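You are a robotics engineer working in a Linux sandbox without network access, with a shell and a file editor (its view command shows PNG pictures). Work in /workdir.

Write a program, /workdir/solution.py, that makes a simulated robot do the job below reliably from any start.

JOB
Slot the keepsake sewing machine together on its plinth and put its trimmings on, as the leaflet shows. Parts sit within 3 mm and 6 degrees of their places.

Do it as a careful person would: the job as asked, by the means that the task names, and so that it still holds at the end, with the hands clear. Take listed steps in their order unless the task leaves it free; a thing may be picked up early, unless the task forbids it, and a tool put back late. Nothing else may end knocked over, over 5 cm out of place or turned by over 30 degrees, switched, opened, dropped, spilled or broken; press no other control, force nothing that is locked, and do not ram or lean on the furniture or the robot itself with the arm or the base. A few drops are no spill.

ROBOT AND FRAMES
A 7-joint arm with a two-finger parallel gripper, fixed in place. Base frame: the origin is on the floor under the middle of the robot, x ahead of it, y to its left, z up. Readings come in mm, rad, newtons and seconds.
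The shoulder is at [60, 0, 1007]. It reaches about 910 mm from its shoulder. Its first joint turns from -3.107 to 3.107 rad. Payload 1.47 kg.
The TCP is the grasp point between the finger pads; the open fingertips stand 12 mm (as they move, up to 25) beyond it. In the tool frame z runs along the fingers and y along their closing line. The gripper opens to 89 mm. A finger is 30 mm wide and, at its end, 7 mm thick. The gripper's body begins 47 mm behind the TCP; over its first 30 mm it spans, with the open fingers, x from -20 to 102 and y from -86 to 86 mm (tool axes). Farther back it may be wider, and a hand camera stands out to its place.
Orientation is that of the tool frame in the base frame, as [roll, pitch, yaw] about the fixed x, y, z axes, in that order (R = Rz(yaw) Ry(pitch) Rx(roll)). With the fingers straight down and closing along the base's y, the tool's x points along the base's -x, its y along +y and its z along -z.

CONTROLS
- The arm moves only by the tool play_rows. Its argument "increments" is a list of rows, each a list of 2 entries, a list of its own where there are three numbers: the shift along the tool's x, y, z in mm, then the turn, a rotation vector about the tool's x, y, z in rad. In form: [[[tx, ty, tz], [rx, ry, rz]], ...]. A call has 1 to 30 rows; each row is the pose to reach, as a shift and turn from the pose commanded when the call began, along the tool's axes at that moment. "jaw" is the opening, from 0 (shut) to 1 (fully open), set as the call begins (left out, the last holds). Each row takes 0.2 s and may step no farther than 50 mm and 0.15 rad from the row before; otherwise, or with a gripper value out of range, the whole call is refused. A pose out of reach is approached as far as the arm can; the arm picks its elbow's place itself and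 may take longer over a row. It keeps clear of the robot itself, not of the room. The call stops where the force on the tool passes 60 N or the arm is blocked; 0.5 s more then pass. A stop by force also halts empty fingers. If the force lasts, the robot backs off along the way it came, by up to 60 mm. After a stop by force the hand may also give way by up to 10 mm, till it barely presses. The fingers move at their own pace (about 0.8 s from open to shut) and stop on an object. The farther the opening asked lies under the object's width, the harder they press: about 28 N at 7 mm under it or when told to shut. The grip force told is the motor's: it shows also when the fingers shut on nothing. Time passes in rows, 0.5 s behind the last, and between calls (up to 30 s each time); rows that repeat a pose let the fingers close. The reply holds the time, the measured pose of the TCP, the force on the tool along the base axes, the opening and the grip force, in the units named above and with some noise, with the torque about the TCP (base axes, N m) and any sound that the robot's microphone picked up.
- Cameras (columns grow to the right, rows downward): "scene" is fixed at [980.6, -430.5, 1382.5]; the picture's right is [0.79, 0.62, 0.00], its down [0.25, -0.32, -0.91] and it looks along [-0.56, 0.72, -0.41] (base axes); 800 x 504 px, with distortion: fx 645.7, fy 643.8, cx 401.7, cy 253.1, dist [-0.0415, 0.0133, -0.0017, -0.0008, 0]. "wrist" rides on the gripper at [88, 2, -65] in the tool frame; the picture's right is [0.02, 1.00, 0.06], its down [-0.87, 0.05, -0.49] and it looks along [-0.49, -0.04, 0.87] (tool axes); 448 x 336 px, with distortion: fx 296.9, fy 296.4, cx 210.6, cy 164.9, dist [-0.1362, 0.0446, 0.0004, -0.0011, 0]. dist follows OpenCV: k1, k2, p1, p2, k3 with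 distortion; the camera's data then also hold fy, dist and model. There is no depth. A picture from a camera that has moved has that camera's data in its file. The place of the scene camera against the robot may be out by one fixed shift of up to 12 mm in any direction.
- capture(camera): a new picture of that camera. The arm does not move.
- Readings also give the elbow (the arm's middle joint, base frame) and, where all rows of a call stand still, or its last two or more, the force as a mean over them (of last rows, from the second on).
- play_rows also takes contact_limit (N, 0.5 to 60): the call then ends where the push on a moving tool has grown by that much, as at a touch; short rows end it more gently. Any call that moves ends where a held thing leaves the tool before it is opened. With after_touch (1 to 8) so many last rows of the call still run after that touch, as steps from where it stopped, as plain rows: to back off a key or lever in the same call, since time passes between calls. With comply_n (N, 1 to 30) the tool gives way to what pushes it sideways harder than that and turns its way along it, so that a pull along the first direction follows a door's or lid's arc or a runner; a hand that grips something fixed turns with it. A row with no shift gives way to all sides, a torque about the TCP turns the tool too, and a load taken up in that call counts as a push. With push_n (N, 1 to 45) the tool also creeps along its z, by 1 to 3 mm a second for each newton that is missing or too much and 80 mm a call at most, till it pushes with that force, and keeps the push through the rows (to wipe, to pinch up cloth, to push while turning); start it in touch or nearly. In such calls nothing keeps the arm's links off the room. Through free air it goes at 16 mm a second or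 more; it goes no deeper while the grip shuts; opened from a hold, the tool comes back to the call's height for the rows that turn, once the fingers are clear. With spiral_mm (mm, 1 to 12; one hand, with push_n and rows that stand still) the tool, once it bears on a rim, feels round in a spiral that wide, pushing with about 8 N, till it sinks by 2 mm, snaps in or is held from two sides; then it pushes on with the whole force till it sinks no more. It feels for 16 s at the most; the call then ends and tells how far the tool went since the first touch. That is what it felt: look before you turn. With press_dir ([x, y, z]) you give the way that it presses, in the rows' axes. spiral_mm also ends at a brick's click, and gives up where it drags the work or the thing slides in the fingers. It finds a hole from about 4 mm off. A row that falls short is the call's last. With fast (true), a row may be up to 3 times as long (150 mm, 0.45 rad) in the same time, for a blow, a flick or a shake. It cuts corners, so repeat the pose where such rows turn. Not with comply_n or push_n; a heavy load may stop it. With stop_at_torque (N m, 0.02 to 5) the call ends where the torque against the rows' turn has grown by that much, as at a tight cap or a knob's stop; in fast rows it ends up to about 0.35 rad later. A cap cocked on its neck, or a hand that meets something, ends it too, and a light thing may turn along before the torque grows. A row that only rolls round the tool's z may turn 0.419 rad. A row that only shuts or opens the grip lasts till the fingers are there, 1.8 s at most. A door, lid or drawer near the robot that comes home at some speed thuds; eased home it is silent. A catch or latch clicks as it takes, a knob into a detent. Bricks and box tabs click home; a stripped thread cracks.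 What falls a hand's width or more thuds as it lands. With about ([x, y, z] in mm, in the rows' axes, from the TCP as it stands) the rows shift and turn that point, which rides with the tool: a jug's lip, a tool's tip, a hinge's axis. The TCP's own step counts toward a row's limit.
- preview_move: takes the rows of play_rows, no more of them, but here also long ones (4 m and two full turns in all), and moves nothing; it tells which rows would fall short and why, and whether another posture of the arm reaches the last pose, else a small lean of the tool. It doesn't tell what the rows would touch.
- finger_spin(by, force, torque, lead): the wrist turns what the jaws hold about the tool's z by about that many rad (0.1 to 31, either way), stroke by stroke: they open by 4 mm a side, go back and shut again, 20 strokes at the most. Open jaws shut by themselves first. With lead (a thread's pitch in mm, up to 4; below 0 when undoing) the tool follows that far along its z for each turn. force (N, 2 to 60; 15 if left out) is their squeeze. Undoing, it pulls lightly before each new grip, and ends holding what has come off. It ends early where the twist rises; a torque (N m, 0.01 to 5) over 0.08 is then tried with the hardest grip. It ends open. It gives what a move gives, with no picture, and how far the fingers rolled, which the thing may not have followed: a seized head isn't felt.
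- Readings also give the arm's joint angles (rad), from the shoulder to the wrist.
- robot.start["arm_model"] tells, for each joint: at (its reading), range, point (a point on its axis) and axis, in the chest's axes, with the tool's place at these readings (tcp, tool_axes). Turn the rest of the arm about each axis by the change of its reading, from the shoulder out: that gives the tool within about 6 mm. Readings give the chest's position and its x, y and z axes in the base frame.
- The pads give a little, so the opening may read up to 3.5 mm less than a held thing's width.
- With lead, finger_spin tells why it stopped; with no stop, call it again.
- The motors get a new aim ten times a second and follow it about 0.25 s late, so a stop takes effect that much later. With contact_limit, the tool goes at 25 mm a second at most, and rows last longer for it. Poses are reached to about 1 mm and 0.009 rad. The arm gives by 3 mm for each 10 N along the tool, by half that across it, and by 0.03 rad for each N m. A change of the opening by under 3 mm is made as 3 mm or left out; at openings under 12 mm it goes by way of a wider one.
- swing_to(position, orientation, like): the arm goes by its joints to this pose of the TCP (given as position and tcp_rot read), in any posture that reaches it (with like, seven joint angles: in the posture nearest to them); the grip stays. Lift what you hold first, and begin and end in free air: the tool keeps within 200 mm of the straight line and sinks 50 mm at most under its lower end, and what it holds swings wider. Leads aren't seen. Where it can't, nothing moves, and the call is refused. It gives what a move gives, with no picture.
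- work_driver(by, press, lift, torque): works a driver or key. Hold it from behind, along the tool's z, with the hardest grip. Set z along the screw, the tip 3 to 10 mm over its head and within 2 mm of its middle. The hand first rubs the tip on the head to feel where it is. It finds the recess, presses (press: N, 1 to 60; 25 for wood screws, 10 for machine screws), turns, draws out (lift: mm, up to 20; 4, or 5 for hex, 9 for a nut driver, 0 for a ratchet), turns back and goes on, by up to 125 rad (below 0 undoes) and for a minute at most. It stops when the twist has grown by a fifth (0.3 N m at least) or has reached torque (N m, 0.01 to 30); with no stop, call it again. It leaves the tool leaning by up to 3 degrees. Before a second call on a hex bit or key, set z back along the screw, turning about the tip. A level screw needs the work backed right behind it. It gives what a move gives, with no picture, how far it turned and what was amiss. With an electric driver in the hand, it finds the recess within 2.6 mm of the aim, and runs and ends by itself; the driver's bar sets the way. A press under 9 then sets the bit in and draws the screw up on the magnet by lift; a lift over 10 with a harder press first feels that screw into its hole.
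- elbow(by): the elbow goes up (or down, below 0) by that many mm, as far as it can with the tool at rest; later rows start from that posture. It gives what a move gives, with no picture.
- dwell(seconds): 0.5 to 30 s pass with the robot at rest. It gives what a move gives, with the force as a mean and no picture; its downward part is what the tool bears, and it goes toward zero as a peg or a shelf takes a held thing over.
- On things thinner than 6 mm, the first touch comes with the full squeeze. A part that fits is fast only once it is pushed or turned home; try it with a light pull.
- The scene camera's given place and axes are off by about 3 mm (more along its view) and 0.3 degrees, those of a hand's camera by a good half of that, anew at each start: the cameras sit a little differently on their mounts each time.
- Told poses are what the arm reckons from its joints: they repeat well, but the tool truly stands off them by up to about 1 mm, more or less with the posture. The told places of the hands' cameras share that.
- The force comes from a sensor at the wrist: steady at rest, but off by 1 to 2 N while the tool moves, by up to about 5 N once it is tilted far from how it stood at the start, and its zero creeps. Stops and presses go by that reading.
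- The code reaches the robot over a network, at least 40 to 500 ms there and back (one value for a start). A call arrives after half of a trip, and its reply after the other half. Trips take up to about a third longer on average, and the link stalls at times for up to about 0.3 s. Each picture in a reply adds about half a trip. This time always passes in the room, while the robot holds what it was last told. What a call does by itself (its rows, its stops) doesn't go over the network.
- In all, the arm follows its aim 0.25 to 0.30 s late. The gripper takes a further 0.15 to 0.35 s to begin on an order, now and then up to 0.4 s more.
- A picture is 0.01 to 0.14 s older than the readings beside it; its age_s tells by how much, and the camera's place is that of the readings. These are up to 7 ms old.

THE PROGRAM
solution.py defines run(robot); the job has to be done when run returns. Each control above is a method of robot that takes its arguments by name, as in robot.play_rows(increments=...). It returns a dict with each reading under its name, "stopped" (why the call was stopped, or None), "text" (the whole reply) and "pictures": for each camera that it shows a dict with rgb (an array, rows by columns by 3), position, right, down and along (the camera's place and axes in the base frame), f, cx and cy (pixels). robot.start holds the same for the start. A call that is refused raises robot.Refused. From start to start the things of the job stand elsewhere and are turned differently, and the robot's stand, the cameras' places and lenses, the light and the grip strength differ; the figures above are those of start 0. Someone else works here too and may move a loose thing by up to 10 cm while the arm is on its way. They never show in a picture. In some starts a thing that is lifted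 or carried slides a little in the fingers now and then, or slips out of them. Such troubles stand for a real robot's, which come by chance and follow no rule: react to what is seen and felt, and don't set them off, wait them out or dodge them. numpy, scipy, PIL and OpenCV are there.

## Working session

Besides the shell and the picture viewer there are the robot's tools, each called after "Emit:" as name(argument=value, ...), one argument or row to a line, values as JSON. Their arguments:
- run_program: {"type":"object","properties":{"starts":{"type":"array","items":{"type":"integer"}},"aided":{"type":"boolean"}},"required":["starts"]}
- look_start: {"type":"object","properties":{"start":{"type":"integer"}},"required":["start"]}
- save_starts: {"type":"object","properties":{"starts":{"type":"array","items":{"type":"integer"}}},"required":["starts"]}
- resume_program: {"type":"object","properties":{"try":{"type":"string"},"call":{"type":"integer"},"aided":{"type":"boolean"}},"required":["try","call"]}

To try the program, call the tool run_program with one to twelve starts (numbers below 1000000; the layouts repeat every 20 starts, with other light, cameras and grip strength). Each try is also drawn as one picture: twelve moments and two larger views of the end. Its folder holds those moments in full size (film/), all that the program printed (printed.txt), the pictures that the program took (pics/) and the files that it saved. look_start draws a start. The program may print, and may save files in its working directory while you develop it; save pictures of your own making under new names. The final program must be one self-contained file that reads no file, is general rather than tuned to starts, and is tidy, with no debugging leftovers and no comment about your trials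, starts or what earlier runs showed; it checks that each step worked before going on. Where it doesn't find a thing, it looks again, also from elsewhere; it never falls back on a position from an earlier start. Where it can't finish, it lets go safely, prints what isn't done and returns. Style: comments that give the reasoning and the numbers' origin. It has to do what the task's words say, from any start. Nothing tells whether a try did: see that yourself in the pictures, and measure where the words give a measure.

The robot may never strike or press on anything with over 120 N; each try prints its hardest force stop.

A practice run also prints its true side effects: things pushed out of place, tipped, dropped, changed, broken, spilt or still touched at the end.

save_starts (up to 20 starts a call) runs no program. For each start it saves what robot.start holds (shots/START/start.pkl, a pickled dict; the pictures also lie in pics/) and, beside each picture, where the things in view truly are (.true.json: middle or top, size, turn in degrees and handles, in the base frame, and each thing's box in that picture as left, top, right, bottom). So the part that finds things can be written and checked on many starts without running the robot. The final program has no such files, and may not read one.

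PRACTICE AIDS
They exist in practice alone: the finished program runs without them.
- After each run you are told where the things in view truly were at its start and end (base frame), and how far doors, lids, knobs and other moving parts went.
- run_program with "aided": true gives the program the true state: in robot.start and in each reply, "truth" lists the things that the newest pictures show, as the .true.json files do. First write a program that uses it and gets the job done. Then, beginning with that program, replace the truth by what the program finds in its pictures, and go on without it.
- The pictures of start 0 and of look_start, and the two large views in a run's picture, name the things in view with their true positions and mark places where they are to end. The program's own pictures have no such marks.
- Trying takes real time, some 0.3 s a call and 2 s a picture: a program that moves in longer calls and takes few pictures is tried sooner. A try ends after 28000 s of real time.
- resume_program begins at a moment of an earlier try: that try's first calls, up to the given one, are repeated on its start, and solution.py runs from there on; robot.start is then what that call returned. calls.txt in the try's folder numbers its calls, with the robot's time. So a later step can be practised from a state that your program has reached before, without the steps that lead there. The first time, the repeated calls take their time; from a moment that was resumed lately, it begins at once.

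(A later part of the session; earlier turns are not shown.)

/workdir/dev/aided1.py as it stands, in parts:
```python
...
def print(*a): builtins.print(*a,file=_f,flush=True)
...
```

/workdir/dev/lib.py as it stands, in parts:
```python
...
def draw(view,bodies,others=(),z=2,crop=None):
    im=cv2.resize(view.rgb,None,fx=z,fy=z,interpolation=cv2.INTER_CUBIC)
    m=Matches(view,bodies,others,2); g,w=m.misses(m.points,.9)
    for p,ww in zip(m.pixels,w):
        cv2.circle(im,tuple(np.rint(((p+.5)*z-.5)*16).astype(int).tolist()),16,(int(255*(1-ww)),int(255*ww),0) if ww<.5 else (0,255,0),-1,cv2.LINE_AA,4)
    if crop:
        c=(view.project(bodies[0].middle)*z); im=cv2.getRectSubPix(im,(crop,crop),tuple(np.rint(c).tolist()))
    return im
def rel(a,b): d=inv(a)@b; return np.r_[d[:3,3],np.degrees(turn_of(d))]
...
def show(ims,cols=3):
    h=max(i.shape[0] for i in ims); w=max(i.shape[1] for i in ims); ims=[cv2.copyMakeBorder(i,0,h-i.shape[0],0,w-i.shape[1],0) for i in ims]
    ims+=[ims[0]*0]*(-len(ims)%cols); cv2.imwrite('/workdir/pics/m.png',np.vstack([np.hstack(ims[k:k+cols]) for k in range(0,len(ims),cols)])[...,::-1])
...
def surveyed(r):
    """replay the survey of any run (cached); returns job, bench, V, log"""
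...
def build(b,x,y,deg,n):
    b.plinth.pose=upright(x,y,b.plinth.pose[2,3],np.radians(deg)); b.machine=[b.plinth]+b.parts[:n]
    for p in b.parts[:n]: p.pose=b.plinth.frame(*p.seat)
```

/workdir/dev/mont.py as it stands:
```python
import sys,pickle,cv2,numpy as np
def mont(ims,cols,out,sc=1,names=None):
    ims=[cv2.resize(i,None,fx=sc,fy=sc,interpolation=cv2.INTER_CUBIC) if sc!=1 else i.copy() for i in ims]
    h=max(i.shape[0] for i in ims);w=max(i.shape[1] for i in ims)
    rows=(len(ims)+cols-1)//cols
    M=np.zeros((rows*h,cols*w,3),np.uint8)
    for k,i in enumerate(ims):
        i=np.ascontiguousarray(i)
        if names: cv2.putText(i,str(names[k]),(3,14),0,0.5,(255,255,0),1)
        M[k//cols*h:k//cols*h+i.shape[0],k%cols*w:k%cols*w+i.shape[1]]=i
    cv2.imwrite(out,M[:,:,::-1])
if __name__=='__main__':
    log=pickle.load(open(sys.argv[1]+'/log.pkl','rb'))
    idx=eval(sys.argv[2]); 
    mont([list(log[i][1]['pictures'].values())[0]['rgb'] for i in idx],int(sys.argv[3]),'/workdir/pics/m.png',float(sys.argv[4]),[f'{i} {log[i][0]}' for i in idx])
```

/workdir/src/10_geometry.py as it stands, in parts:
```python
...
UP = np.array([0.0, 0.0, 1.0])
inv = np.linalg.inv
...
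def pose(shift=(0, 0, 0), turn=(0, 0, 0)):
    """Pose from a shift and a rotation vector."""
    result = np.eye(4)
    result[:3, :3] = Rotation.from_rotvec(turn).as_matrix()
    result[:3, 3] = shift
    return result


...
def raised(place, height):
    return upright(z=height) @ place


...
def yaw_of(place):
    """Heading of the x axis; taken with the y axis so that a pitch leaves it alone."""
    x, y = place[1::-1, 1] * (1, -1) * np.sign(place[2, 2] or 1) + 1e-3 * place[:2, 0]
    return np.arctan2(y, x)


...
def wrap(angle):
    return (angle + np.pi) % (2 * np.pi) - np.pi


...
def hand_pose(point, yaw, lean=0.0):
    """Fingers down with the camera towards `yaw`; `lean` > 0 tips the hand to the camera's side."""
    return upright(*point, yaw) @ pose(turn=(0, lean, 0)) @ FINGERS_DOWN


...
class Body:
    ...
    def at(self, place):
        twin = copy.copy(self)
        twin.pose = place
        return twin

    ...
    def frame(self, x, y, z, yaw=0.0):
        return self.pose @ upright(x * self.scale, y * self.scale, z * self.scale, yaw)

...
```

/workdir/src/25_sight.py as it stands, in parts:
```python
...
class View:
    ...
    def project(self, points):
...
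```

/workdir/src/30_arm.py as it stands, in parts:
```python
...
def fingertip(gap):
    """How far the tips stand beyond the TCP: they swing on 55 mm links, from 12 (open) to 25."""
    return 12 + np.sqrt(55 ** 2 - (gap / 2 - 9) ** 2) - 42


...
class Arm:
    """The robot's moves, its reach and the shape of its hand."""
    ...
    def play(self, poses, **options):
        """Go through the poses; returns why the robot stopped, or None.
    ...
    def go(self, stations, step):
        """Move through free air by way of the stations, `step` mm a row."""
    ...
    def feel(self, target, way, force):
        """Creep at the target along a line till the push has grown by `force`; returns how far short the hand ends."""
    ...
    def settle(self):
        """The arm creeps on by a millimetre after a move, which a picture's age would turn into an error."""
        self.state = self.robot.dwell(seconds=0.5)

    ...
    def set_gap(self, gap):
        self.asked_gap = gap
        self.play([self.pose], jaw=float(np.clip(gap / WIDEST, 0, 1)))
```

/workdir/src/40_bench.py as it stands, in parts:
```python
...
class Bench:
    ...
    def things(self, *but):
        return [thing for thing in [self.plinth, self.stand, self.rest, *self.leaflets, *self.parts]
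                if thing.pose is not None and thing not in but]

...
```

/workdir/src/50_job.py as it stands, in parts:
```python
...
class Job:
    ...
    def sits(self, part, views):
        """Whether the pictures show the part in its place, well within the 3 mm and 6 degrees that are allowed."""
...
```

View /workdir/pics/m.png

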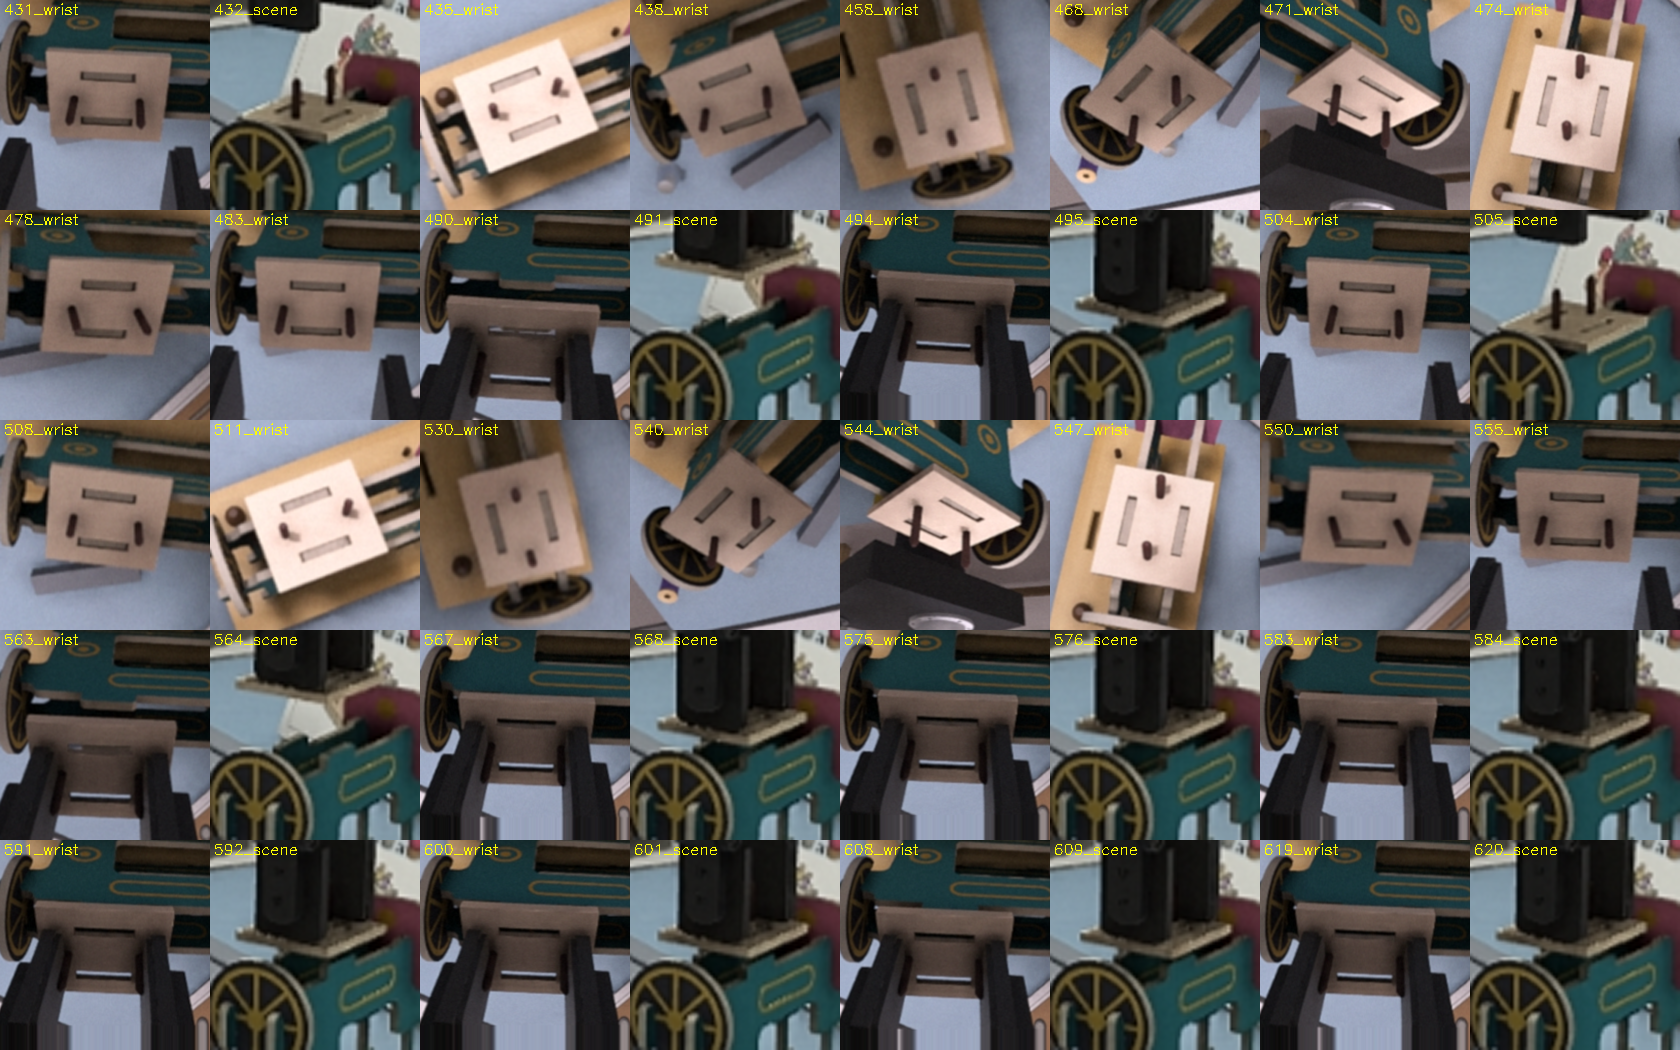

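```bash
cd /workdir/dev && cat > s214b.py <<'EOF'
import lib
from lib import *
job,b,V,log=surveyed('036_start214'); build(b,490,359,-93,4); p=b.parts[4]; p.pose=b.plinth.frame(*p.seat)
bf=lib.best_fit
def bf2(*a,**k): r=bf(*a,**k); F[:]=r; return r
F=[]; lib.best_fit=bf2; ims=[]
for names,gap in ((('431_wrist','432_scene'),43),(('435_wrist','438_wrist'),43),(('468_wrist','471_wrist','474_wrist'),89),(('504_wrist','505_scene'),43),(('508_wrist','511_wrist'),43),(('540_wrist','544_wrist','547_wrist'),89)):
    vs=[V(n,gap) for n in names]; r=job.sits(p,vs); print(names,r,'%.2f'%F[1],rel(b.plinth.frame(*p.seat),F[0].pose),b.plinth.pose[:3,3])
vs=[V(n) for n in ('435_wrist','438_wrist','468_wrist','471_wrist','474_wrist','461_wrist')]
for t in b.machine+[p]:
    f,s=bf([t.at(t.pose)],vs,b.things(t),(2,2,2,.02,.02,.02)); print(t.name,'%.2f'%s,rel(t.pose,f.pose))
seat=p.at(b.plinth.frame(*p.seat))
show([draw(V(n),[seat]+b.machine,z=z,crop=500) for n,z in(('471_wrist',4),('432_scene',8),('468_wrist',4))]+[cv2.getRectSubPix(cv2.resize(V(n).rgb,None,fx=z,fy=z,interpolation=cv2.INTER_CUBIC),(500,500),tuple((V(n).project(seat.middle)*z).tolist())) for n,z in(('471_wrist',4),('432_scene',8),('468_wrist',4))],3)
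EOF
python3 s214b.py
```

```text
('431_wrist', '432_scene') False 0.51 [ 0.27  0.33  2.96  0.01 -1.23 -0.12] [489.7  359.62 759.44]
('435_wrist', '438_wrist') False 0.46 [ 0.14 -0.14  3.35  0.9  -0.86  0.03] [489.33 359.43 759.86]
('468_wrist', '471_wrist', '474_wrist') False 0.44 [-0.04  0.01  3.23 -0.19  0.18 -0.15] [489.14 359.27 760.  ]
('504_wrist', '505_scene') False 0.42 [-0.27  0.4   3.06  0.22  1.18  0.15] [489.65 359.5  759.46]
('508_wrist', '511_wrist') False 0.44 [ 0.39  0.18  3.46  0.94 -2.08 -0.02] [489.26 359.63 759.71]
('540_wrist', '544_wrist', '547_wrist') False 0.44 [-0.3   0.29  3.29 -0.19  1.53 -0.33] [489.18 359.14 760.23]
plinth 0.71 [-0.03 -0.13 -0.75  0.03  0.2   0.11]
side 0.46 [-0.28 -0.23 -0.2  -0.12  0.21  0.07]
side 0.38 [-0.18  0.09 -0.16 -0.11  0.15  0.18]
head plate 0.72 [-0.01  0.15  0.03  0.26 -0.27  0.14]
hand wheel 0.59 [ 0.07  0.67 -0.32 -0.41  0.17 -0.  ]
spool deck 0.45 [-0.65 -0.95  4.08  0.   -0.12 -0.18]
```

View /workdir/pics/m.png

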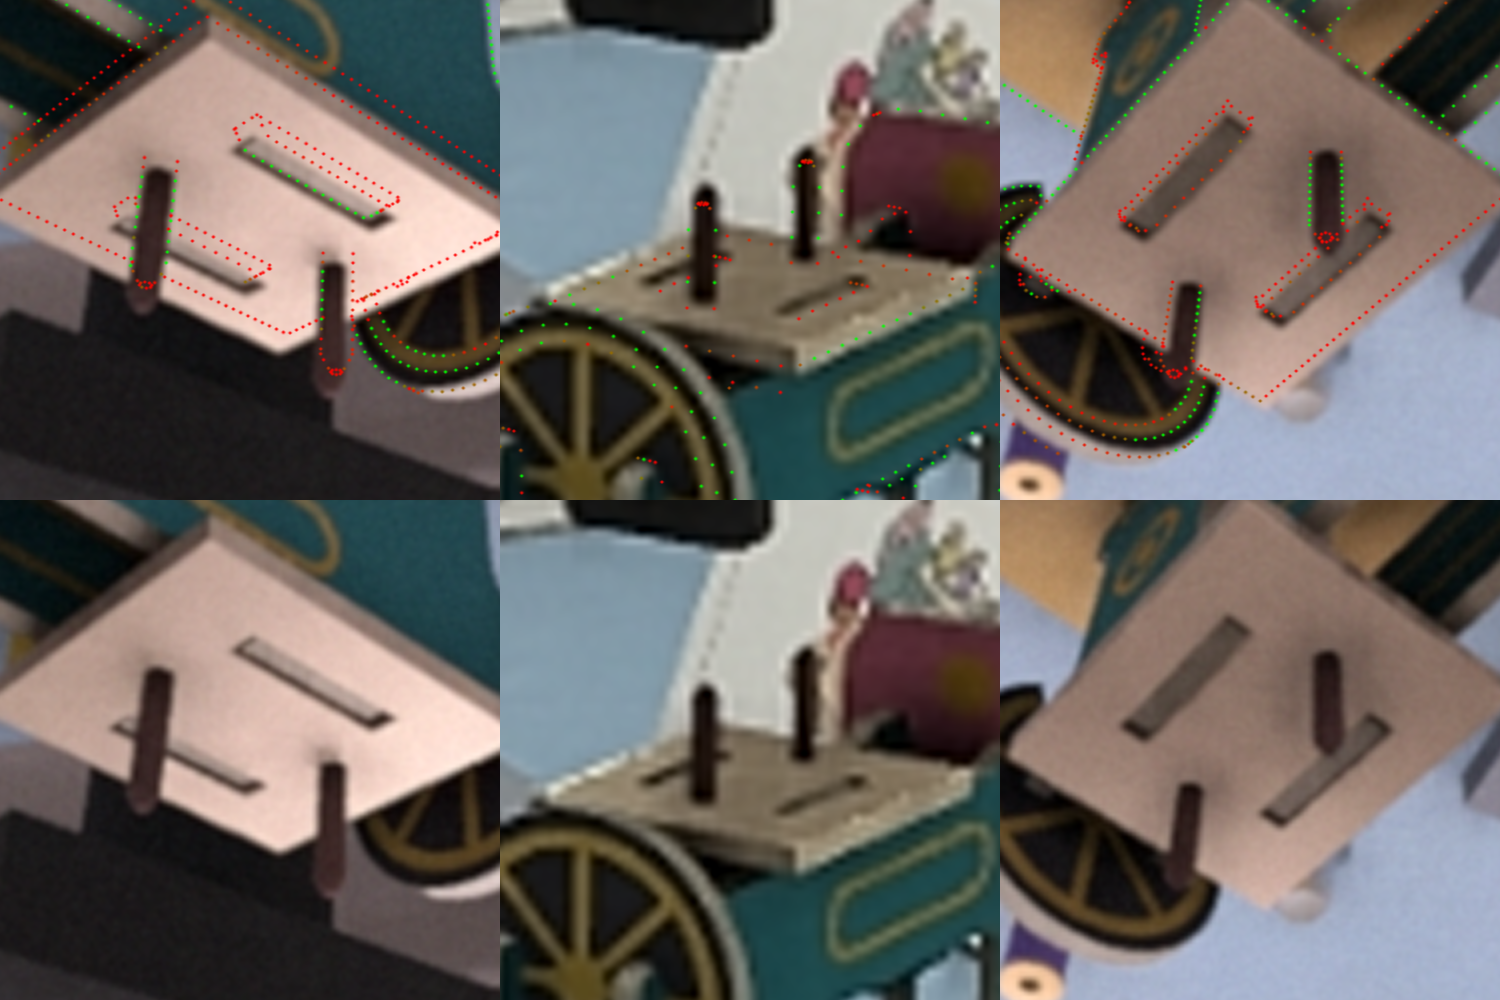

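```bash
cd /workdir; sed -n 444,449p runs/036_start214/calls.txt; cat dev/build.sh; cat > dev/t_deck.py <<'EOF'

def run(robot):
    np.set_printoptions(precision=1,suppress=True)
    st=dict(robot.start); st.update(robot.dwell(seconds=0.5)); cap=robot.capture(camera='wrist'); st['pictures']=cap['pictures']
    import pickle
    st.setdefault('arm_model',robot.start.get('arm_model'))
    class R:
        start=st; Refused=robot.Refused
        def __getattr__(s,n): return getattr(robot,n)
    arm=Arm(R())
    def deck(): return [t for t in robot.capture(camera='scene')['truth'] if 'deck' in t['name']][0]
    d=deck(); print(d)
    yaw=min((np.radians(d['yaw'])+k*np.pi/2 for k in (1,-1)),key=lambda y:abs(wrap(y-yaw_of(arm.pose))))
    hand=hand_pose((*d['centre'][:2],d['foot_top_z'][0]+6+fingertip(33)),yaw)
    arm.go([raised(arm.pose,10),raised(hand,90)],20); arm.set_gap(43); arm.go([raised(hand,20)],10); arm.feel(raised(hand,-6),UP,3)
    print('touch',arm.pose[2,3],arm.state['ft_force']); arm.set_gap(0); z0=arm.pose[2,3]
    for force in (8,12,16,20,25,30,36,44):
        arm.feel(raised(arm.pose,-45),UP,force); f=arm.state['ft_force']; z=arm.pose[2,3]; t=arm.state['stopped']
        arm.settle(); print(force,'z %.1f'%(z-z0),f,'then %.1f'%(arm.pose[2,3]-z0),arm.state['ft_force'],deck()['foot_top_z'],t)
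    arm.set_gap(43); arm.go([raised(arm.pose,50)],8); print(deck())
EOF
dev/build.sh dev/t_deck.py; for r in runs/03[2-4]_*; do echo -n "${r: -3}: "; sed -n '/== spool deck/,/== yellow/p' $r/dbg.txt | grep "press\|sits" | cut -c1-110 | tail -2 | tr -s ' ' | tr '\n' ' '; echo; done
```

```text
444 728.7 s capture
445 732.1 s play_rows
446 733.3 s dwell
447 733.5 s capture
448 767.0 s play_rows
449 768.2 s dwell
#!/bin/bash
# build.sh [extra files]: joins the sources into solution.py
cd /workdir; python - "$@" <<'P'
import glob,sys
open('solution.py','w').write('\n\n\n'.join(open(p).read().strip('\n') for p in sorted(glob.glob('src/*.py'))+sys.argv[1:])+'\n')
P
cd /tmp && python -c "import sys; sys.path.insert(0,'/workdir'); import solution" && wc -l /workdir/solution.py
2052 /workdir/solution.py
120:  press -0.5 (-0.4, [0, 0, 1])  [e44 p52] sits True 0.5 [ 0. 0.3 0.3 0. -0.1 -0. ] err[-0.7 -0. -1.3] t0/0 
122: 
125:  press -0.5 (-0.3, [0, 0, 1])  [e44 p52] sits True 0.56 [ 0.3 -0.2 0.1 -0.2 0.1 0. ] err[-1.3 0.3 -0.8] t0/0 
136:  press -0.2 (-0.1, [0, 0, 0])  [e44 p52] sits True 0.57 [-0.1 0.1 0.1 -0. 0.3 0. ] err[ 0. -0.7 -1.5] t0/0 
137:  press 0.0 (-0.2, [0, 0, 1])  [e44 p52] sits True 0.58 [-0. 0.1 0.1 0.2 -0.1 -0.1] err[-0.7 0.4 -1.2] t0/0 
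139:  press -0.3 (-0.0, [0, 0, 2])  [e44 p52] sits True 0.53 [-0. 0. 0. 0.2 0.2 -0.1] err[-0.2 0.2 -1.9] t0/0 
146:  press -0.4 (0.0, [-1, 1, 2])  [e154 p160] sits True 0.62 [ 0. 0. -0.1 0.2 -0.1 0.1] err[-0.1 -0.4 -0.7] t0/0 
148:  press -0.4 (-0.4, [0, 0, 1])  [e44 p52] sits True 0.61 [ 0.3 0.3 0.3 0.4 -0.4 -0. ] err[-0.2 0.5 -1.1] t0/0 
123:  press -0.3 (-0.1, [0, 0, 0])  [e44 p52] sits True 0.58 [-0.2 -0.1 -0.4 0.4 -0. 0.1] err[-0.5 -0.4 -1.1] t0/0 
124: 
127:  press -0.4 (-0.1, [0, 0, 1])  [e44 p52] sits True 0.6 [ 0.1 0. -0.2 0.2 -0.2 -0.1] err[-0. -0.4 -1. ] t0/0 
129:  press -0.7 (2.4, [0, 0, 1]) (-0.8, [0, 0, 1])  [e44 p52] sits True 0.57 [ 0.3 -0.2 0.3 -0.2 -0.1 0.1] err[-0.2 -0. -1.8] t0/0 
130:  press 0.6 (3.6, [0, 0, 0]) (0.4, [1, 0, 0])  [e44 p52] sits True 0.58 [ 0. 0.3 -0.1 0. 0. 0. ] err[ 0. 1. -0.3] t0/0 
131:  press -1.1 (-1.2, [-1, 2, 0])  [e48 p56] sits True 0.54 [ 0.1 -0. 0. -0.1 -0.4 0. ] err[-0.4 -0.3 0. ] t0/0 
142:  press -0.0 (0.1, [0, 0, 2])  [e44 p52] sits True 0.56 [ 0.1 0. -0. 0.1 -0.2 -0. ] err[-0.1 -0.7 -0.5] t0/0 
166:  press 0.4 (0.3, [0, 0, 1])  [e44 p52] sits True 0.59 [ 0.3 0.1 0.4 -0.1 -0.2 0. ] err[ 0.1 -1.3 -1.4] t0/0 
121:  press -0.8 (-0.3, [0, 0, 1])  [e44 p53] sits True 0.58 [-0.2 -0.1 -0.3 0.6 -0.3 0. ] err[-0.4 0.5 -1. ] t0/0 
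132:  press -0.4 (-0.4, [0, 0, 0])  [e44 p53] sits True 0.48 [ 0.1 0.1 0.2 0.6 -0.1 -0.1] err[-0.5 -0.2 -1. ] t0/0 
133:  press -0.2 (2.6, [0, 0, 0]) (-0.1, [0, 0, 1])  [e44 p53] sits True 0.55 [-0.2 0.2 -0.6 -0.3 -0.2 0. ] err[-1. 0.6 -1. ] t0/0 
134:  press -0.7 (-0.7, [0, 0, 1])  [e44 p53] sits True 0.69 [ 0.3 0. -0.1 0.1 0.4 0. ] err[ 0.4 -0.1 0.7] t0/0 
135:  press -0.1 (-0.1, [0, 0, 1])  [e67 p71] sits True 0.62 [ 0. 0.1 -0.2 0.5 0. -0. ] err[ 0.6 -0.5 -0.8] t0/0 
138:  press -0.5 (-0.5, [0, 0, 1])  [e99 p110] sits True 0.57 [-0.1 0. -0.2 -0.1 0.2 0. ] err[ 0.4 -0.3 -1.1] t0/0 
144:  press 0.2 (0.5, [0, -1, 1])  [e44 p53] sits True 0.45 [-0. 0.1 0.1 0.4 0.1 0. ] err[ 0.3 0.7 -1.1] t0/0 
145:  press 0.0 (2.9, [0, 0, 0]) (-0.5, [0, 1, 1])  [e44 p53] sits True 0.63 [ 0.3 -0.2 0.3 -0.2 -0.2 0. ] err[-0.9 0.9 -1.1] t0/0 
```

Emit:
resume_program(
  try="036_start214",
  call=447,
  aided=true,
)

```text
start 214: the program ran to its end; ended at 785 s after 35 calls; force stops 0; side effects: none; picture: runs/038_start214/film.png
truly, at the start (base frame, mm): slotted plinth middle [491.0, 361.0, 758.0], turned -93.0 degrees; machine side middle [317.0, 558.0, 798.0], turned -31.0 degrees; machine side middle [292.0, 517.0, 798.0], turned -31.0 degrees; pink head plate middle [223.0, 498.0, 769.0], turned 149.0 degrees; hand wheel middle [295.0, 455.0, 772.0], turned 149.0 degrees; heart sign middle [233.0, 432.0, 769.0], turned 149.0 degrees; spool deck middle [619.0, 326.0, 763.0], turned 73.0 degrees; yellow miniature spool middle [367.0, 306.0, 755.0], turned 75.0 degrees; purple miniature spool middle [540.0, 177.0, 755.0], turned 18.0 degrees; pink pincushion middle [372.0, 449.0, 758.0], turned -125.0 degrees; silver thimble middle [578.0, 243.0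, 755.0], turned -146.0 degrees; grey rest middle [594.0, 325.0, 750.0], turned -77.0 degrees
truly, at the end (base frame, mm): slotted plinth middle [499.0, 368.0, 758.0], turned -93.0 degrees; machine side middle [501.0, 361.0, 798.0], turned -93.0 degrees; machine side middle [524.0, 360.0, 798.0], turned -93.0 degrees; pink head plate middle [515.0, 412.0, 837.0], turned 177.0 degrees; hand wheel middle [509.0, 302.0, 830.0], turned 177.0 degrees; heart sign middle [233.0, 432.0, 769.0], turned 149.0 degrees; spool deck middle [512.0, 345.0, 853.0], turned 87.0 degrees; yellow miniature spool middle [367.0, 306.0, 755.0], turned 75.0 degrees; purple miniature spool middle [540.0, 177.0, 755.0], turned 18.0 degrees; pink pincushion middle [372.0, 449.0, 758.0], turned -125.0 degrees; silver thimble middle [578.0, 243.0, 755.0], turned -146.0 degrees; grey rest middle [593.0, 325.0, 750.0], turned -77.0 degrees; keepsake leaflet middle [549.0, 573.0, 897.0], turned -34.0 degrees; grey parts stand middle [272.0, 497.0, 752.0], turned -31.0 degrees
{'name': 'spool deck', 'centre': [502.0, 338.0, 854.0], 'size': [52.0, 45.0, 21.0], 'yaw': 87.0, 'tilt': 1, 'foot_top_z': [843.0, 865.0]}
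touch 870.8 [0.3, -0.4, 1.2]
8 z 0.0 [0.1, 0.2, 0.3] then 0.3 [0.0, 0.7, 0.1] [843.0, 865.0] stopped in row 4: the force on the tool changed by as much as was asked; the commanded pose now lies on the row's line, as far along as the tool got
12 z 0.1 [0.0, 0.2, 0.6] then 0.3 [0.0, 0.2, 0.2] [842.0, 865.0] stopped in row 5: the force on the tool changed by as much as was asked; the commanded pose now lies on the row's line, as far along as the tool got
16 z -0.1 [0.2, 0.2, 0.4] then -0.1 [0.1, 0.1, 0.3] [842.0, 865.0] stopped in row 7: the force on the tool changed by as much as was asked; the commanded pose now lies on the row's line, as far along as the tool got
20 z 0.1 [-0.2, -0.2, 1.0] then 0.0 [0.0, -0.5, 2.3] [842.0, 865.0] stopped in row 7: the force on the tool changed by as much as was asked; the commanded pose now lies on the row's line, as far along as the tool got
25 z 0.1 [-0.1, -0.6, 1.6] then 0.0 [0.1, 1.1, 2.3] [842.0, 865.0] stopped in row 9: the force on the tool changed by as much as was asked; the commanded pose now lies on the row's line, as far along as the tool got
30 z -0.1 [-2.0, -0.5, 3.9] then -0.1 [-1.9, -0.5, 4.0] [841.0, 865.0] stopped in row 9: the force on the tool changed by as much as was asked; the commanded pose now lies on the row's line, as far along as the tool got
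36 z -0.5 [-2.1, -1.0, 4.4] then -0.5 [-2.0, -0.8, 4.5] [841.0, 865.0] stopped in row 12: the force on the tool changed by as much as was asked; the commanded pose now lies on the row's line, as far along as the tool got
44 z -0.9 [-2.2, -1.2, 5.0] then -0.9 [-2.0, -1.1, 4.9] [840.0, 866.0] stopped in row 14: the force on the tool changed by as much as was asked; the commanded pose now lies on the row's line, as far along as the tool got
{'name': 'spool deck', 'centre': [512.0, 345.0, 853.0], 'size': [52.0, 45.0, 21.0], 'yaw': 87.0, 'tilt': 5, 'foot_top_z': [840.0, 866.0]}
```

```bash
cd /workdir; ls runs/038_start214 runs/038_start214/film runs/038_start214/pics | tr '\n' ' '; python3 - <<'EOF'
import cv2,glob,numpy as np
f=cv2.imread('/workdir/runs/038_start214/film.png'); print(f.shape)
ps=sorted(glob.glob('/workdir/runs/038_start214/pics/*scene.png'))
ims=[cv2.resize(cv2.imread(p)[275:365,395:495],None,fx=5,fy=5,interpolation=cv2.INTER_CUBIC) for p in (ps[1],ps[-2],ps[-1])]
a=np.hstack(ims); b=cv2.resize(f[600:],(1500,469))
cv2.imwrite('/workdir/pics/m.png',np.vstack([a,b]))
EOF
```

```text
runs/038_start214: calls.txt film film.png pics printed.txt solution.py  runs/038_start214/film: 00_0s.png 01_39s.png 02_101s.png 03_142s.png 04_213s.png 05_302s.png 06_418s.png 07_574s.png 08_751s.png 09_762s.png 10_775s.png 11_785s.png  runs/038_start214/pics: 494_wrist.json 494_wrist.png 496_wrist.json 496_wrist.png 497_scene.json 497_scene.png 505_scene.json 505_scene.png 508_scene.json 508_scene.png 511_scene.json 511_scene.png 514_scene.json 514_scene.png 517_scene.json 517_scene.png 520_scene.json 520_scene.png 523_scene.json 523_scene.png 526_scene.json 526_scene.png 529_scene.json 529_scene.png (1000, 1280, 3)
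```

View /workdir/pics/m.png

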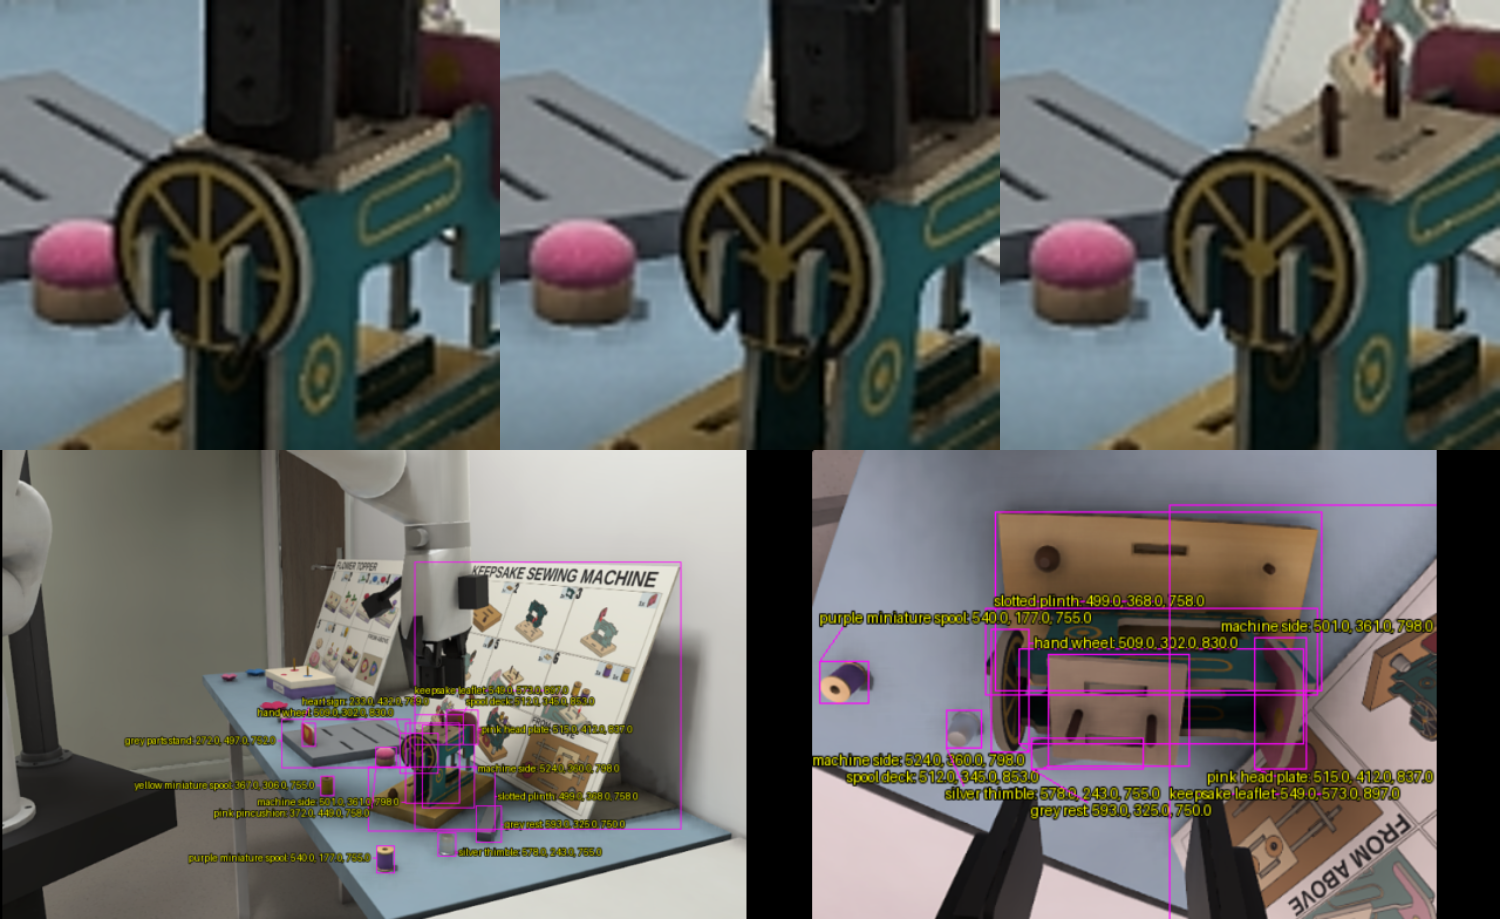

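```bash
cd /workdir && python3 - <<'EOF'
s=open('dev/t_deck.py').read()
i=s.index("    for force in (8"); j=s.index("    arm.set_gap(43); arm.go([raised(arm.pose,50)]")
s=s[:i]+'''    def report(t): arm.settle(); d=deck(); print(t,'z %.1f'%(arm.pose[2,3]-z0),arm.state['ft_force'],d['foot_top_z'],d['tilt'],d['centre'])
    for name,step in MOVES:
        h=arm.pose; P=pose((0,0,26))
        r=arm.play([h@P@pose(k*np.array(step[:3]),k*np.array(step[3:]))@inv(P) for k in (0,0,0,.5,.5,-.5,-.5,1,1,-1,-1,1,1,-1,-1,.5,.5,-.5,-.5,0,0)],push_n=4)
        report('%s %s'%(name,r))
'''+s[j:]+'''
MOVES=[('none',(0,0,0,0,0,0)),('along',(0,1.5,0,0,0,0)),('across',(1.5,0,0,0,0,0)),('twist',(0,0,0,0,0,.04)),('pitch',(0,0,0,.04,0,0)),('roll',(0,0,0,0,.04,0)),('along',(0,3,0,0,0,0)),('across',(3,0,0,0,0,0))]
'''
open('dev/t_deck.py','w').write(s)
EOF
dev/build.sh dev/t_deck.py
```

```text
2056 /workdir/solution.py
```

Emit:
resume_program(
  try="036_start214",
  call=447,
  aided=true,
)

```text
start 214: the program ran to its end; ended at 805 s after 35 calls; force stops 0; side effects: none; picture: runs/039_start214/film.png
truly, at the start (base frame, mm): slotted plinth middle [491.0, 361.0, 758.0], turned -93.0 degrees; machine side middle [317.0, 558.0, 798.0], turned -31.0 degrees; machine side middle [292.0, 517.0, 798.0], turned -31.0 degrees; pink head plate middle [223.0, 498.0, 769.0], turned 149.0 degrees; hand wheel middle [295.0, 455.0, 772.0], turned 149.0 degrees; heart sign middle [233.0, 432.0, 769.0], turned 149.0 degrees; spool deck middle [619.0, 326.0, 763.0], turned 73.0 degrees; yellow miniature spool middle [367.0, 306.0, 755.0], turned 75.0 degrees; purple miniature spool middle [540.0, 177.0, 755.0], turned 18.0 degrees; pink pincushion middle [372.0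, 449.0, 758.0], turned -125.0 degrees; silver thimble middle [578.0, 243.0, 755.0], turned -146.0 degrees; grey rest middle [594.0, 325.0, 750.0], turned -77.0 degrees
truly, at the end (base frame, mm): slotted plinth middle [490.0, 360.0, 758.0], turned -93.0 degrees; machine side middle [492.0, 353.0, 798.0], turned -93.0 degrees; machine side middle [515.0, 352.0, 798.0], turned -93.0 degrees; pink head plate middle [506.0, 404.0, 837.0], turned 177.0 degrees; hand wheel middle [501.0, 295.0, 830.0], turned 177.0 degrees; heart sign middle [233.0, 432.0, 769.0], turned 149.0 degrees; spool deck middle [502.0, 338.0, 854.0], turned 87.0 degrees; yellow miniature spool middle [367.0, 306.0, 755.0], turned 75.0 degrees; purple miniature spool middle [540.0, 177.0, 755.0], turned 18.0 degrees; pink pincushion middle [372.0, 449.0, 758.0], turned -125.0 degrees; silver thimble middle [578.0, 243.0, 755.0], turned -146.0 degrees; grey rest middle [593.0, 325.0, 750.0], turned -77.0 degrees; keepsake leaflet middle [549.0, 573.0, 897.0], turned -34.0 degrees; grey parts stand middle [272.0, 497.0, 752.0], turned -31.0 degrees
{'name': 'spool deck', 'centre': [502.0, 338.0, 854.0], 'size': [52.0, 45.0, 21.0], 'yaw': 87.0, 'tilt': 1, 'foot_top_z': [843.0, 865.0]}
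touch 870.5 [0.0, 0.3, 0.4]
none None z 0.0 [0.1, 0.3, 4.5] [843.0, 865.0] 1 [502.0, 338.0, 854.0]
along None z -0.1 [0.1, 0.5, 4.5] [842.0, 865.0] 1 [502.0, 338.0, 854.0]
across None z 0.0 [0.0, 0.8, 3.2] [843.0, 865.0] 1 [503.0, 338.0, 854.0]
twist None z 0.0 [0.2, 0.6, 3.0] [843.0, 865.0] 1 [503.0, 338.0, 854.0]
pitch None z -0.2 [0.1, 0.4, 4.3] [843.0, 864.0] 0 [502.0, 338.0, 854.0]
roll None z -0.2 [0.5, 1.3, 2.9] [843.0, 864.0] 0 [502.0, 338.0, 854.0]
along None z -0.2 [0.3, 0.3, 4.4] [843.0, 864.0] 0 [503.0, 338.0, 854.0]
across None z -0.2 [0.4, 0.7, 4.4] [843.0, 864.0] 0 [502.0, 338.0, 854.0]
{'name': 'spool deck', 'centre': [502.0, 338.0, 854.0], 'size': [52.0, 45.0, 21.0], 'yaw': 87.0, 'tilt': 0, 'foot_top_z': [843.0, 864.0]}
```

```bash
cd /workdir && grep -H "sits False" runs/0[123]*/dbg.txt | grep -v "runs/026" | sed 's/runs\///; s/\/dbg.txt: *//' | cut -c1-125 | awk -F'[' '{c[$1]++; if(c[$1]<=4) print}' | head -50; sed -n '/== spool deck/,/== yellow/p' runs/020_start94/dbg.txt | grep "press\|sits\|SETB\|-> pl" | cut -c1-150 | head -40
```

```text
013_start13[e22 p31] sits False 0.33 [-0.1  0.1  6.  -0.   0.1 -0.1] err[-0.6  1.2 -0.5] t0/0
013_start14[e20 p29] sits False 0.33 [-0.   0.   7.7  0.1  0.   0.1] err[-0.4 -0.3 -1.6] t0/0
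013_start3[e31 p37] sits False 0.33 [-0.1 -0.1  6.4 -0.4  0.5  0.1] err[-0.3  0.8 -1.1] t0/1
013_start4[e22 p31] sits False 0.18 [ 0.  -0.1  1.4  0.2 -0.2  0.1] err[-0.2  0.6 -1.1] t0/0
013_start4[e24 p33] sits False 0.24 [-0.   0.   6.9  0.1 -0.1  0.1] err[ 0.1  0.4 -1.1] t0/0
014_start46[e8 p18] sits False 0.33 [ 0.7 -0.6  7.  -0.2  0.3 -0.2] err[-0.2  0.6 -0.4] t0/0
014_start48[e17 p25] sits False 0.16 [-0.3 -0.8 -0.   0.1 -0.1  0. ] err[ 2.1  0.5 -0.8] t0/2
014_start48[e19 p27] sits False 0.13 [ 0.3 -0.6 10.4  0.1 -0.2  0.2] err[ 2.1  0.5 -0.8] t0/2
014_start52[e18 p28] sits False 0.48 [-3.1 -1.4  6.8  0.2  0.1 -0.3] err[ 3.3  1.5 -0.4] t0/0
014_start56[e12 p22] sits False 0.33 [-0.5 -0.2  6.7 -0.6  0.9  0.1] err[-0.  -1.8 -2.1] t0/1
014_start58[e8 p18] sits False 0.06 [ 0.2  0.4 -0.6  0.1  0.2 -0.5] err[-1.4  0.1 -0.8] t0/2
015_start48[e105 p97] sits False 0.34 [  0.2  -0.3   2.4  -0.2  -0.2 172.5] err[-0.5 -1.5 -1.1] t0/0
015_start49[e8 p19] sits False 0.45 [-0.5 -1.2  6.2  0.   0.   0.2] err[ 0.2  1.5 -1.1] t0/0
015_start49[e19 p28] sits False 0.42 [-0.7  0.8  7.   0.3  0.4  0.1] err[ 0.6  0.5 -0.8] t0/0
015_start60[e35 p40] sits False 0.33 [   0.4   -0.2    7.3   -0.6   -0.1 -180. ] err[-0.5  0.  -0. ] t0/0
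015_start70[e17 p26] sits False 0.36 [ 0.2  0.5  6.6 -0.4  0.3  0.1] err[-0.3  0.2 -1.7] t0/0
017_start59[e64 p62] sits False 0.59 [   1.6   -0.5   -4.5   -0.7   -0.2 -179.9] err[ 0.3 -0.8 -1.9] t0/0
017_start63[e307 p349] sits False 0.23 [  2.   -3.7   7.7  -0.2  -2.3 112.4] @[464. 387. 755.] t0
017_start63[e309 p351] sits False 0.13 [  1.8  -3.2   7.5  -0.9   3.8 112.5] @[464. 387. 755.] t0
017_start64[e117 p128] sits False 0.41 [  0.4  -0.5   2.2   0.5   1.9 -82.5] err[-0.5  0.9 -1.8] t0/0
018_start80[e8 p20] sits False 0.36 [-1.   0.2  3.2  0.2  1.4  0.1] err[ 0.3 -0.1 -0.6] t0/0
018_start80[e96 p98] sits False 0.22 [-0.1  0.1  0.1  0.2  0.  -0. ] err[ 0.9 -0.3 -0.1] t0/0
018_start81[e71 p76] sits False 0.4 [  0.6  -0.8   0.3  -4.3  -4.7 172.2] err[ 0.4  2.  -0.5] t0/0
018_start84[e26 p36] sits False 0.5 [ 1.   0.3  1.8  0.1 -0.3 -0.1] err[-0.8  0.4 -0.2] t0/0
018_start84[e73 p78] sits False 0.39 [-0.7  1.6  7.4  0.3 -1.2 14.8] err[ 0.4 -1.3 -1.3] t0/0
018_start86[e8 p20] sits False 0.38 [ 5.  -0.1 -0.1  0.2 -2.9 -0.2] err[-0.5  0.6 -1.4] t0/0
018_start89[e17 p28] sits False 0.36 [-2.7 -1.1  2.3 -0.7  0.8  0.1] err[ 1.   0.5 -1.9] t0/0
018_start89[e28 p38] sits False 0.57 [ 1.4 -0.3  1.8  0.7  0.7 -0.1] err[-0.5 -0.8  0. ] t0/0
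018_start90[e92 p104] sits False 0.22 [ 0.  -0.1  0.1 -0.1 -0.1 -0. ] err[ 0.1 -0.8 -0.2] t0/0
020_start104[e334 p332] sits False 0.42 [ -0.2  -0.7   4.2  -0.2  -0.  -30.2] err[ 0.5 -1.1 -0.9] t0/0
020_start105[e42 p47] sits False 0.45 [ 1.7  0.4  2.6 -0.   0.1  0.2] err[-0.1 -0.4 -0. ] t0/0
020_start82[e113 p118] sits False 0.51 [  0.    0.   -3.8 101.4 148.7   0.1] err[ 0.   0.2 -0.6] t180/180
020_start93[e183 p176] sits False 0.18 [-0.   0.2  0.2  0.3  0.2 -0.1] err[ 0.6 -0.7  0.7] t0/0 (31s)
020_start94[e107 p84] sits False 0.33 [-0.1 -2.3  7.9 -1.7 -0.2  0.1] err[ 0.3  0.7 -2.2] t0/0
020_start94[e233 p198] sits False 0.59 [  1.5   0.3   0.3  -0.6   8.8 179.8] err[-0.3 -1.6 -3.5] t0/5
020_start94[e235 p200] sits False 0.52 [ -1.    0.1   2.6  -0.7   5.8 179.7] err[-0.3 -1.6 -3.5] t0/5
020_start94[e248 p209] sits False 0.52 [ 0.  -0.   0.   0.1  0.  -0.1] err[-1.  -0.5 -0.6] t5/5
025_start106[e231 p272] sits False 0.04 [ -7.   -8.3   6.7   1.8  -2.7 176.3] err[-61.5  -2.9  82.5] t0/90
025_start106[e233 p274] sits False 0.05 [ -5.2  -7.5   3.6  -0.9  -1.5 176.9] err[-61.5  -2.9  82.5] t0/90
025_start106[e298 p326] sits False 0.66 [ 3.1  1.4 -0.6 -1.7  4.2 -0.1] err[-3.8 -0.5  0.6] t0/5
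025_start106[e300 p328] sits False 0.6 [ 3.2  0.3 -0.4 -1.9  2.  -0.2] err[-3.8 -0.5  0.6] t0/5
032_start125[e71 p76] sits False 0.39 [ -0.4   0.3   1.7  -5.3   0.8 172.4] err[ 0.8  0.3 -0.7] t0/0
032_start136[e100 p96] sits False 0.36 [ 0.3  0.2 -1.6  2.4 -3.5 -0. ] err[-0.6 -0.1 -0.9] t0/0
032_start137[e71 p76] sits False 0.53 [-1.  -0.6  2.8  1.4  0.6 -0.1] err[ 0.6  0.5 -0.6] t0/0
033_start124[e30 p40] sits False 0.38 [  0.5   0.7   8.    0.8  -0.1 179.8] err[ 300.9 -110.8   65.4] t0/0
033_start124[e32 p42] sits False 0.32 [  1.6   1.1   5.2  -3.   -2.9 179.8] err[ 300.9 -110.8   65.4] t0/0
033_start127[e71 p76] sits False 0.39 [ -0.    0.5   0.5  -2.3  -5.6 164.7] err[ 0.5  0.1 -0.7] t0/0
033_start130[e71 p76] sits False 0.4 [  0.2  -1.1   1.8  -3.5  -5.3 179.8] err[-0.2  2.3 -0.7] t0/0
033_start130[e112 p98] sits False 0.47 [ 0.5 -0.1 -3.4  1.1 -0.1 -0.1] err[0.2 1.  0.8] t0/0
034_start132[e94 p97] sits False 0.2 [ 0.2  0.3  0.2  0.3 -0.2 -0.2] err[-0.7 -0.  -0.6] t0/0
  [e159 p124] transfer spool deck -> plinth cost 0.3 w33 open43 lean 0.14 room 4.0
  SETBACK TEST DROP at 0.12 z=818 gap 36.4
  [e173 p135] transfer spool deck -> plinth cost 0.3 w33 open43 lean 0.16 room 3.9
     press 5.2 (5.7, [0, -1, 0]) (5.2, [0, 0, 0])
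     press 5.0 (5.8, [0, 0, 0]) (5.1, [0, -1, 0]) (5.1, [1, 0, 0])
     press 5.5 (5.6, [0, -1, 0]) (5.5, [1, 0, 0])
     press 4.7 (4.7, [1, 0, 1]) (4.8, [0, 0, 0])
     press 5.0 (4.9, [0, -1, 0]) (5.0, [0, 0, 0])
     press 5.5 (5.5, [0, 0, 0]) (5.5, [0, -1, 0])
     press 4.9 (5.0, [0, 0, 0]) (4.9, [0, 0, 0])
     press 5.7 (5.6, [0, 0, 0]) (5.7, [0, 0, 0])
     press 5.3 (5.6, [0, 0, 0]) (5.3, [0, 0, 0])
     press 4.7 (5.0, [0, -1, 0]) (4.7, [0, -1, 0])
     press 5.3 (5.6, [0, -1, 0]) (5.4, [0, 0, 0])
     press 4.9 (5.1, [0, -1, 0]) (5.0, [0, -2, 1])
     press 5.5 (5.8, [0, 0, 0]) (5.5, [0, -1, 0])
     press 5.5 (5.6, [0, -1, 0]) (5.5, [0, -1, 0])
     press 5.5 (5.5, [0, 0, 0]) (5.5, [0, -1, 0])
     press 5.3 (5.5, [0, 0, 0]) (5.4, [0, 0, 0])
     press 4.6 (5.5, [0, -1, 0]) (4.7, [0, -1, 0]) (4.6, [0, -1, 0])
     press 5.6 (5.7, [0, -1, 0]) (5.7, [0, 0, 0])
     press 5.3 (5.5, [0, -1, 0]) (5.3, [0, -1, 0])
     press 5.5 (5.6, [0, -1, 0]) (5.5, [0, -1, 0])
     press 5.2 (5.3, [0, -1, 0]) (5.2, [0, -1, 0])
     press 0.2 (0.4, [0, 0, 0])
  [e224 p188] transfer spool deck -> plinth cost 0.0 w33 open43 lean 0.00 room 4.0
     press 2.8 (2.9, [0, -1, 0]) (2.5, [0, -1, 1])
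     press 2.8 (2.9, [0, -1, 1]) (2.8, [0, -1, 1])
  [e233 p198] sits False 0.59 [  1.5   0.3   0.3  -0.6   8.8 179.8] err[-0.3 -1.6 -3.5] t0/5
  [e235 p200] sits False 0.52 [ -1.    0.1   2.6  -0.7   5.8 179.7] err[-0.3 -1.6 -3.5] t0/5
  SETBACK the spool deck does not sit right
  [e248 p209] sits False 0.52 [ 0.  -0.   0.   0.1  0.  -0.1] err[-1.  -0.5 -0.6] t5/5
  [e250 p209] transfer spool deck -> plinth cost 0.2 w33 open43 lean 0.08 room 4.0
     press 1.1 (1.8, [0, 0, 2])
  [e257 p217] sits False 0.61 [  2.7  -0.6   0.2  -1.9   0.2 179.9] err[-0.5 -0.3 -4.6] t0/0
  [e259 p219] sits False 0.52 [ -0.2  -0.1   4.   -0.6  -2.1 179.5] err[-0.5 -0.3 -4.6] t0/0
  SETBACK the spool deck does not sit right
  SETBACK the arm fell short
  [e272 p228] sits False 0.53 [ 0.  -0.2  0.1  0.1  0.  -0.1] err[-0.7 -0.8 -0.9] t0/0
  [e274 p228] transfer spool deck -> plinth cost 0.0 w33 open43 lean 0.00 room 4.0
```

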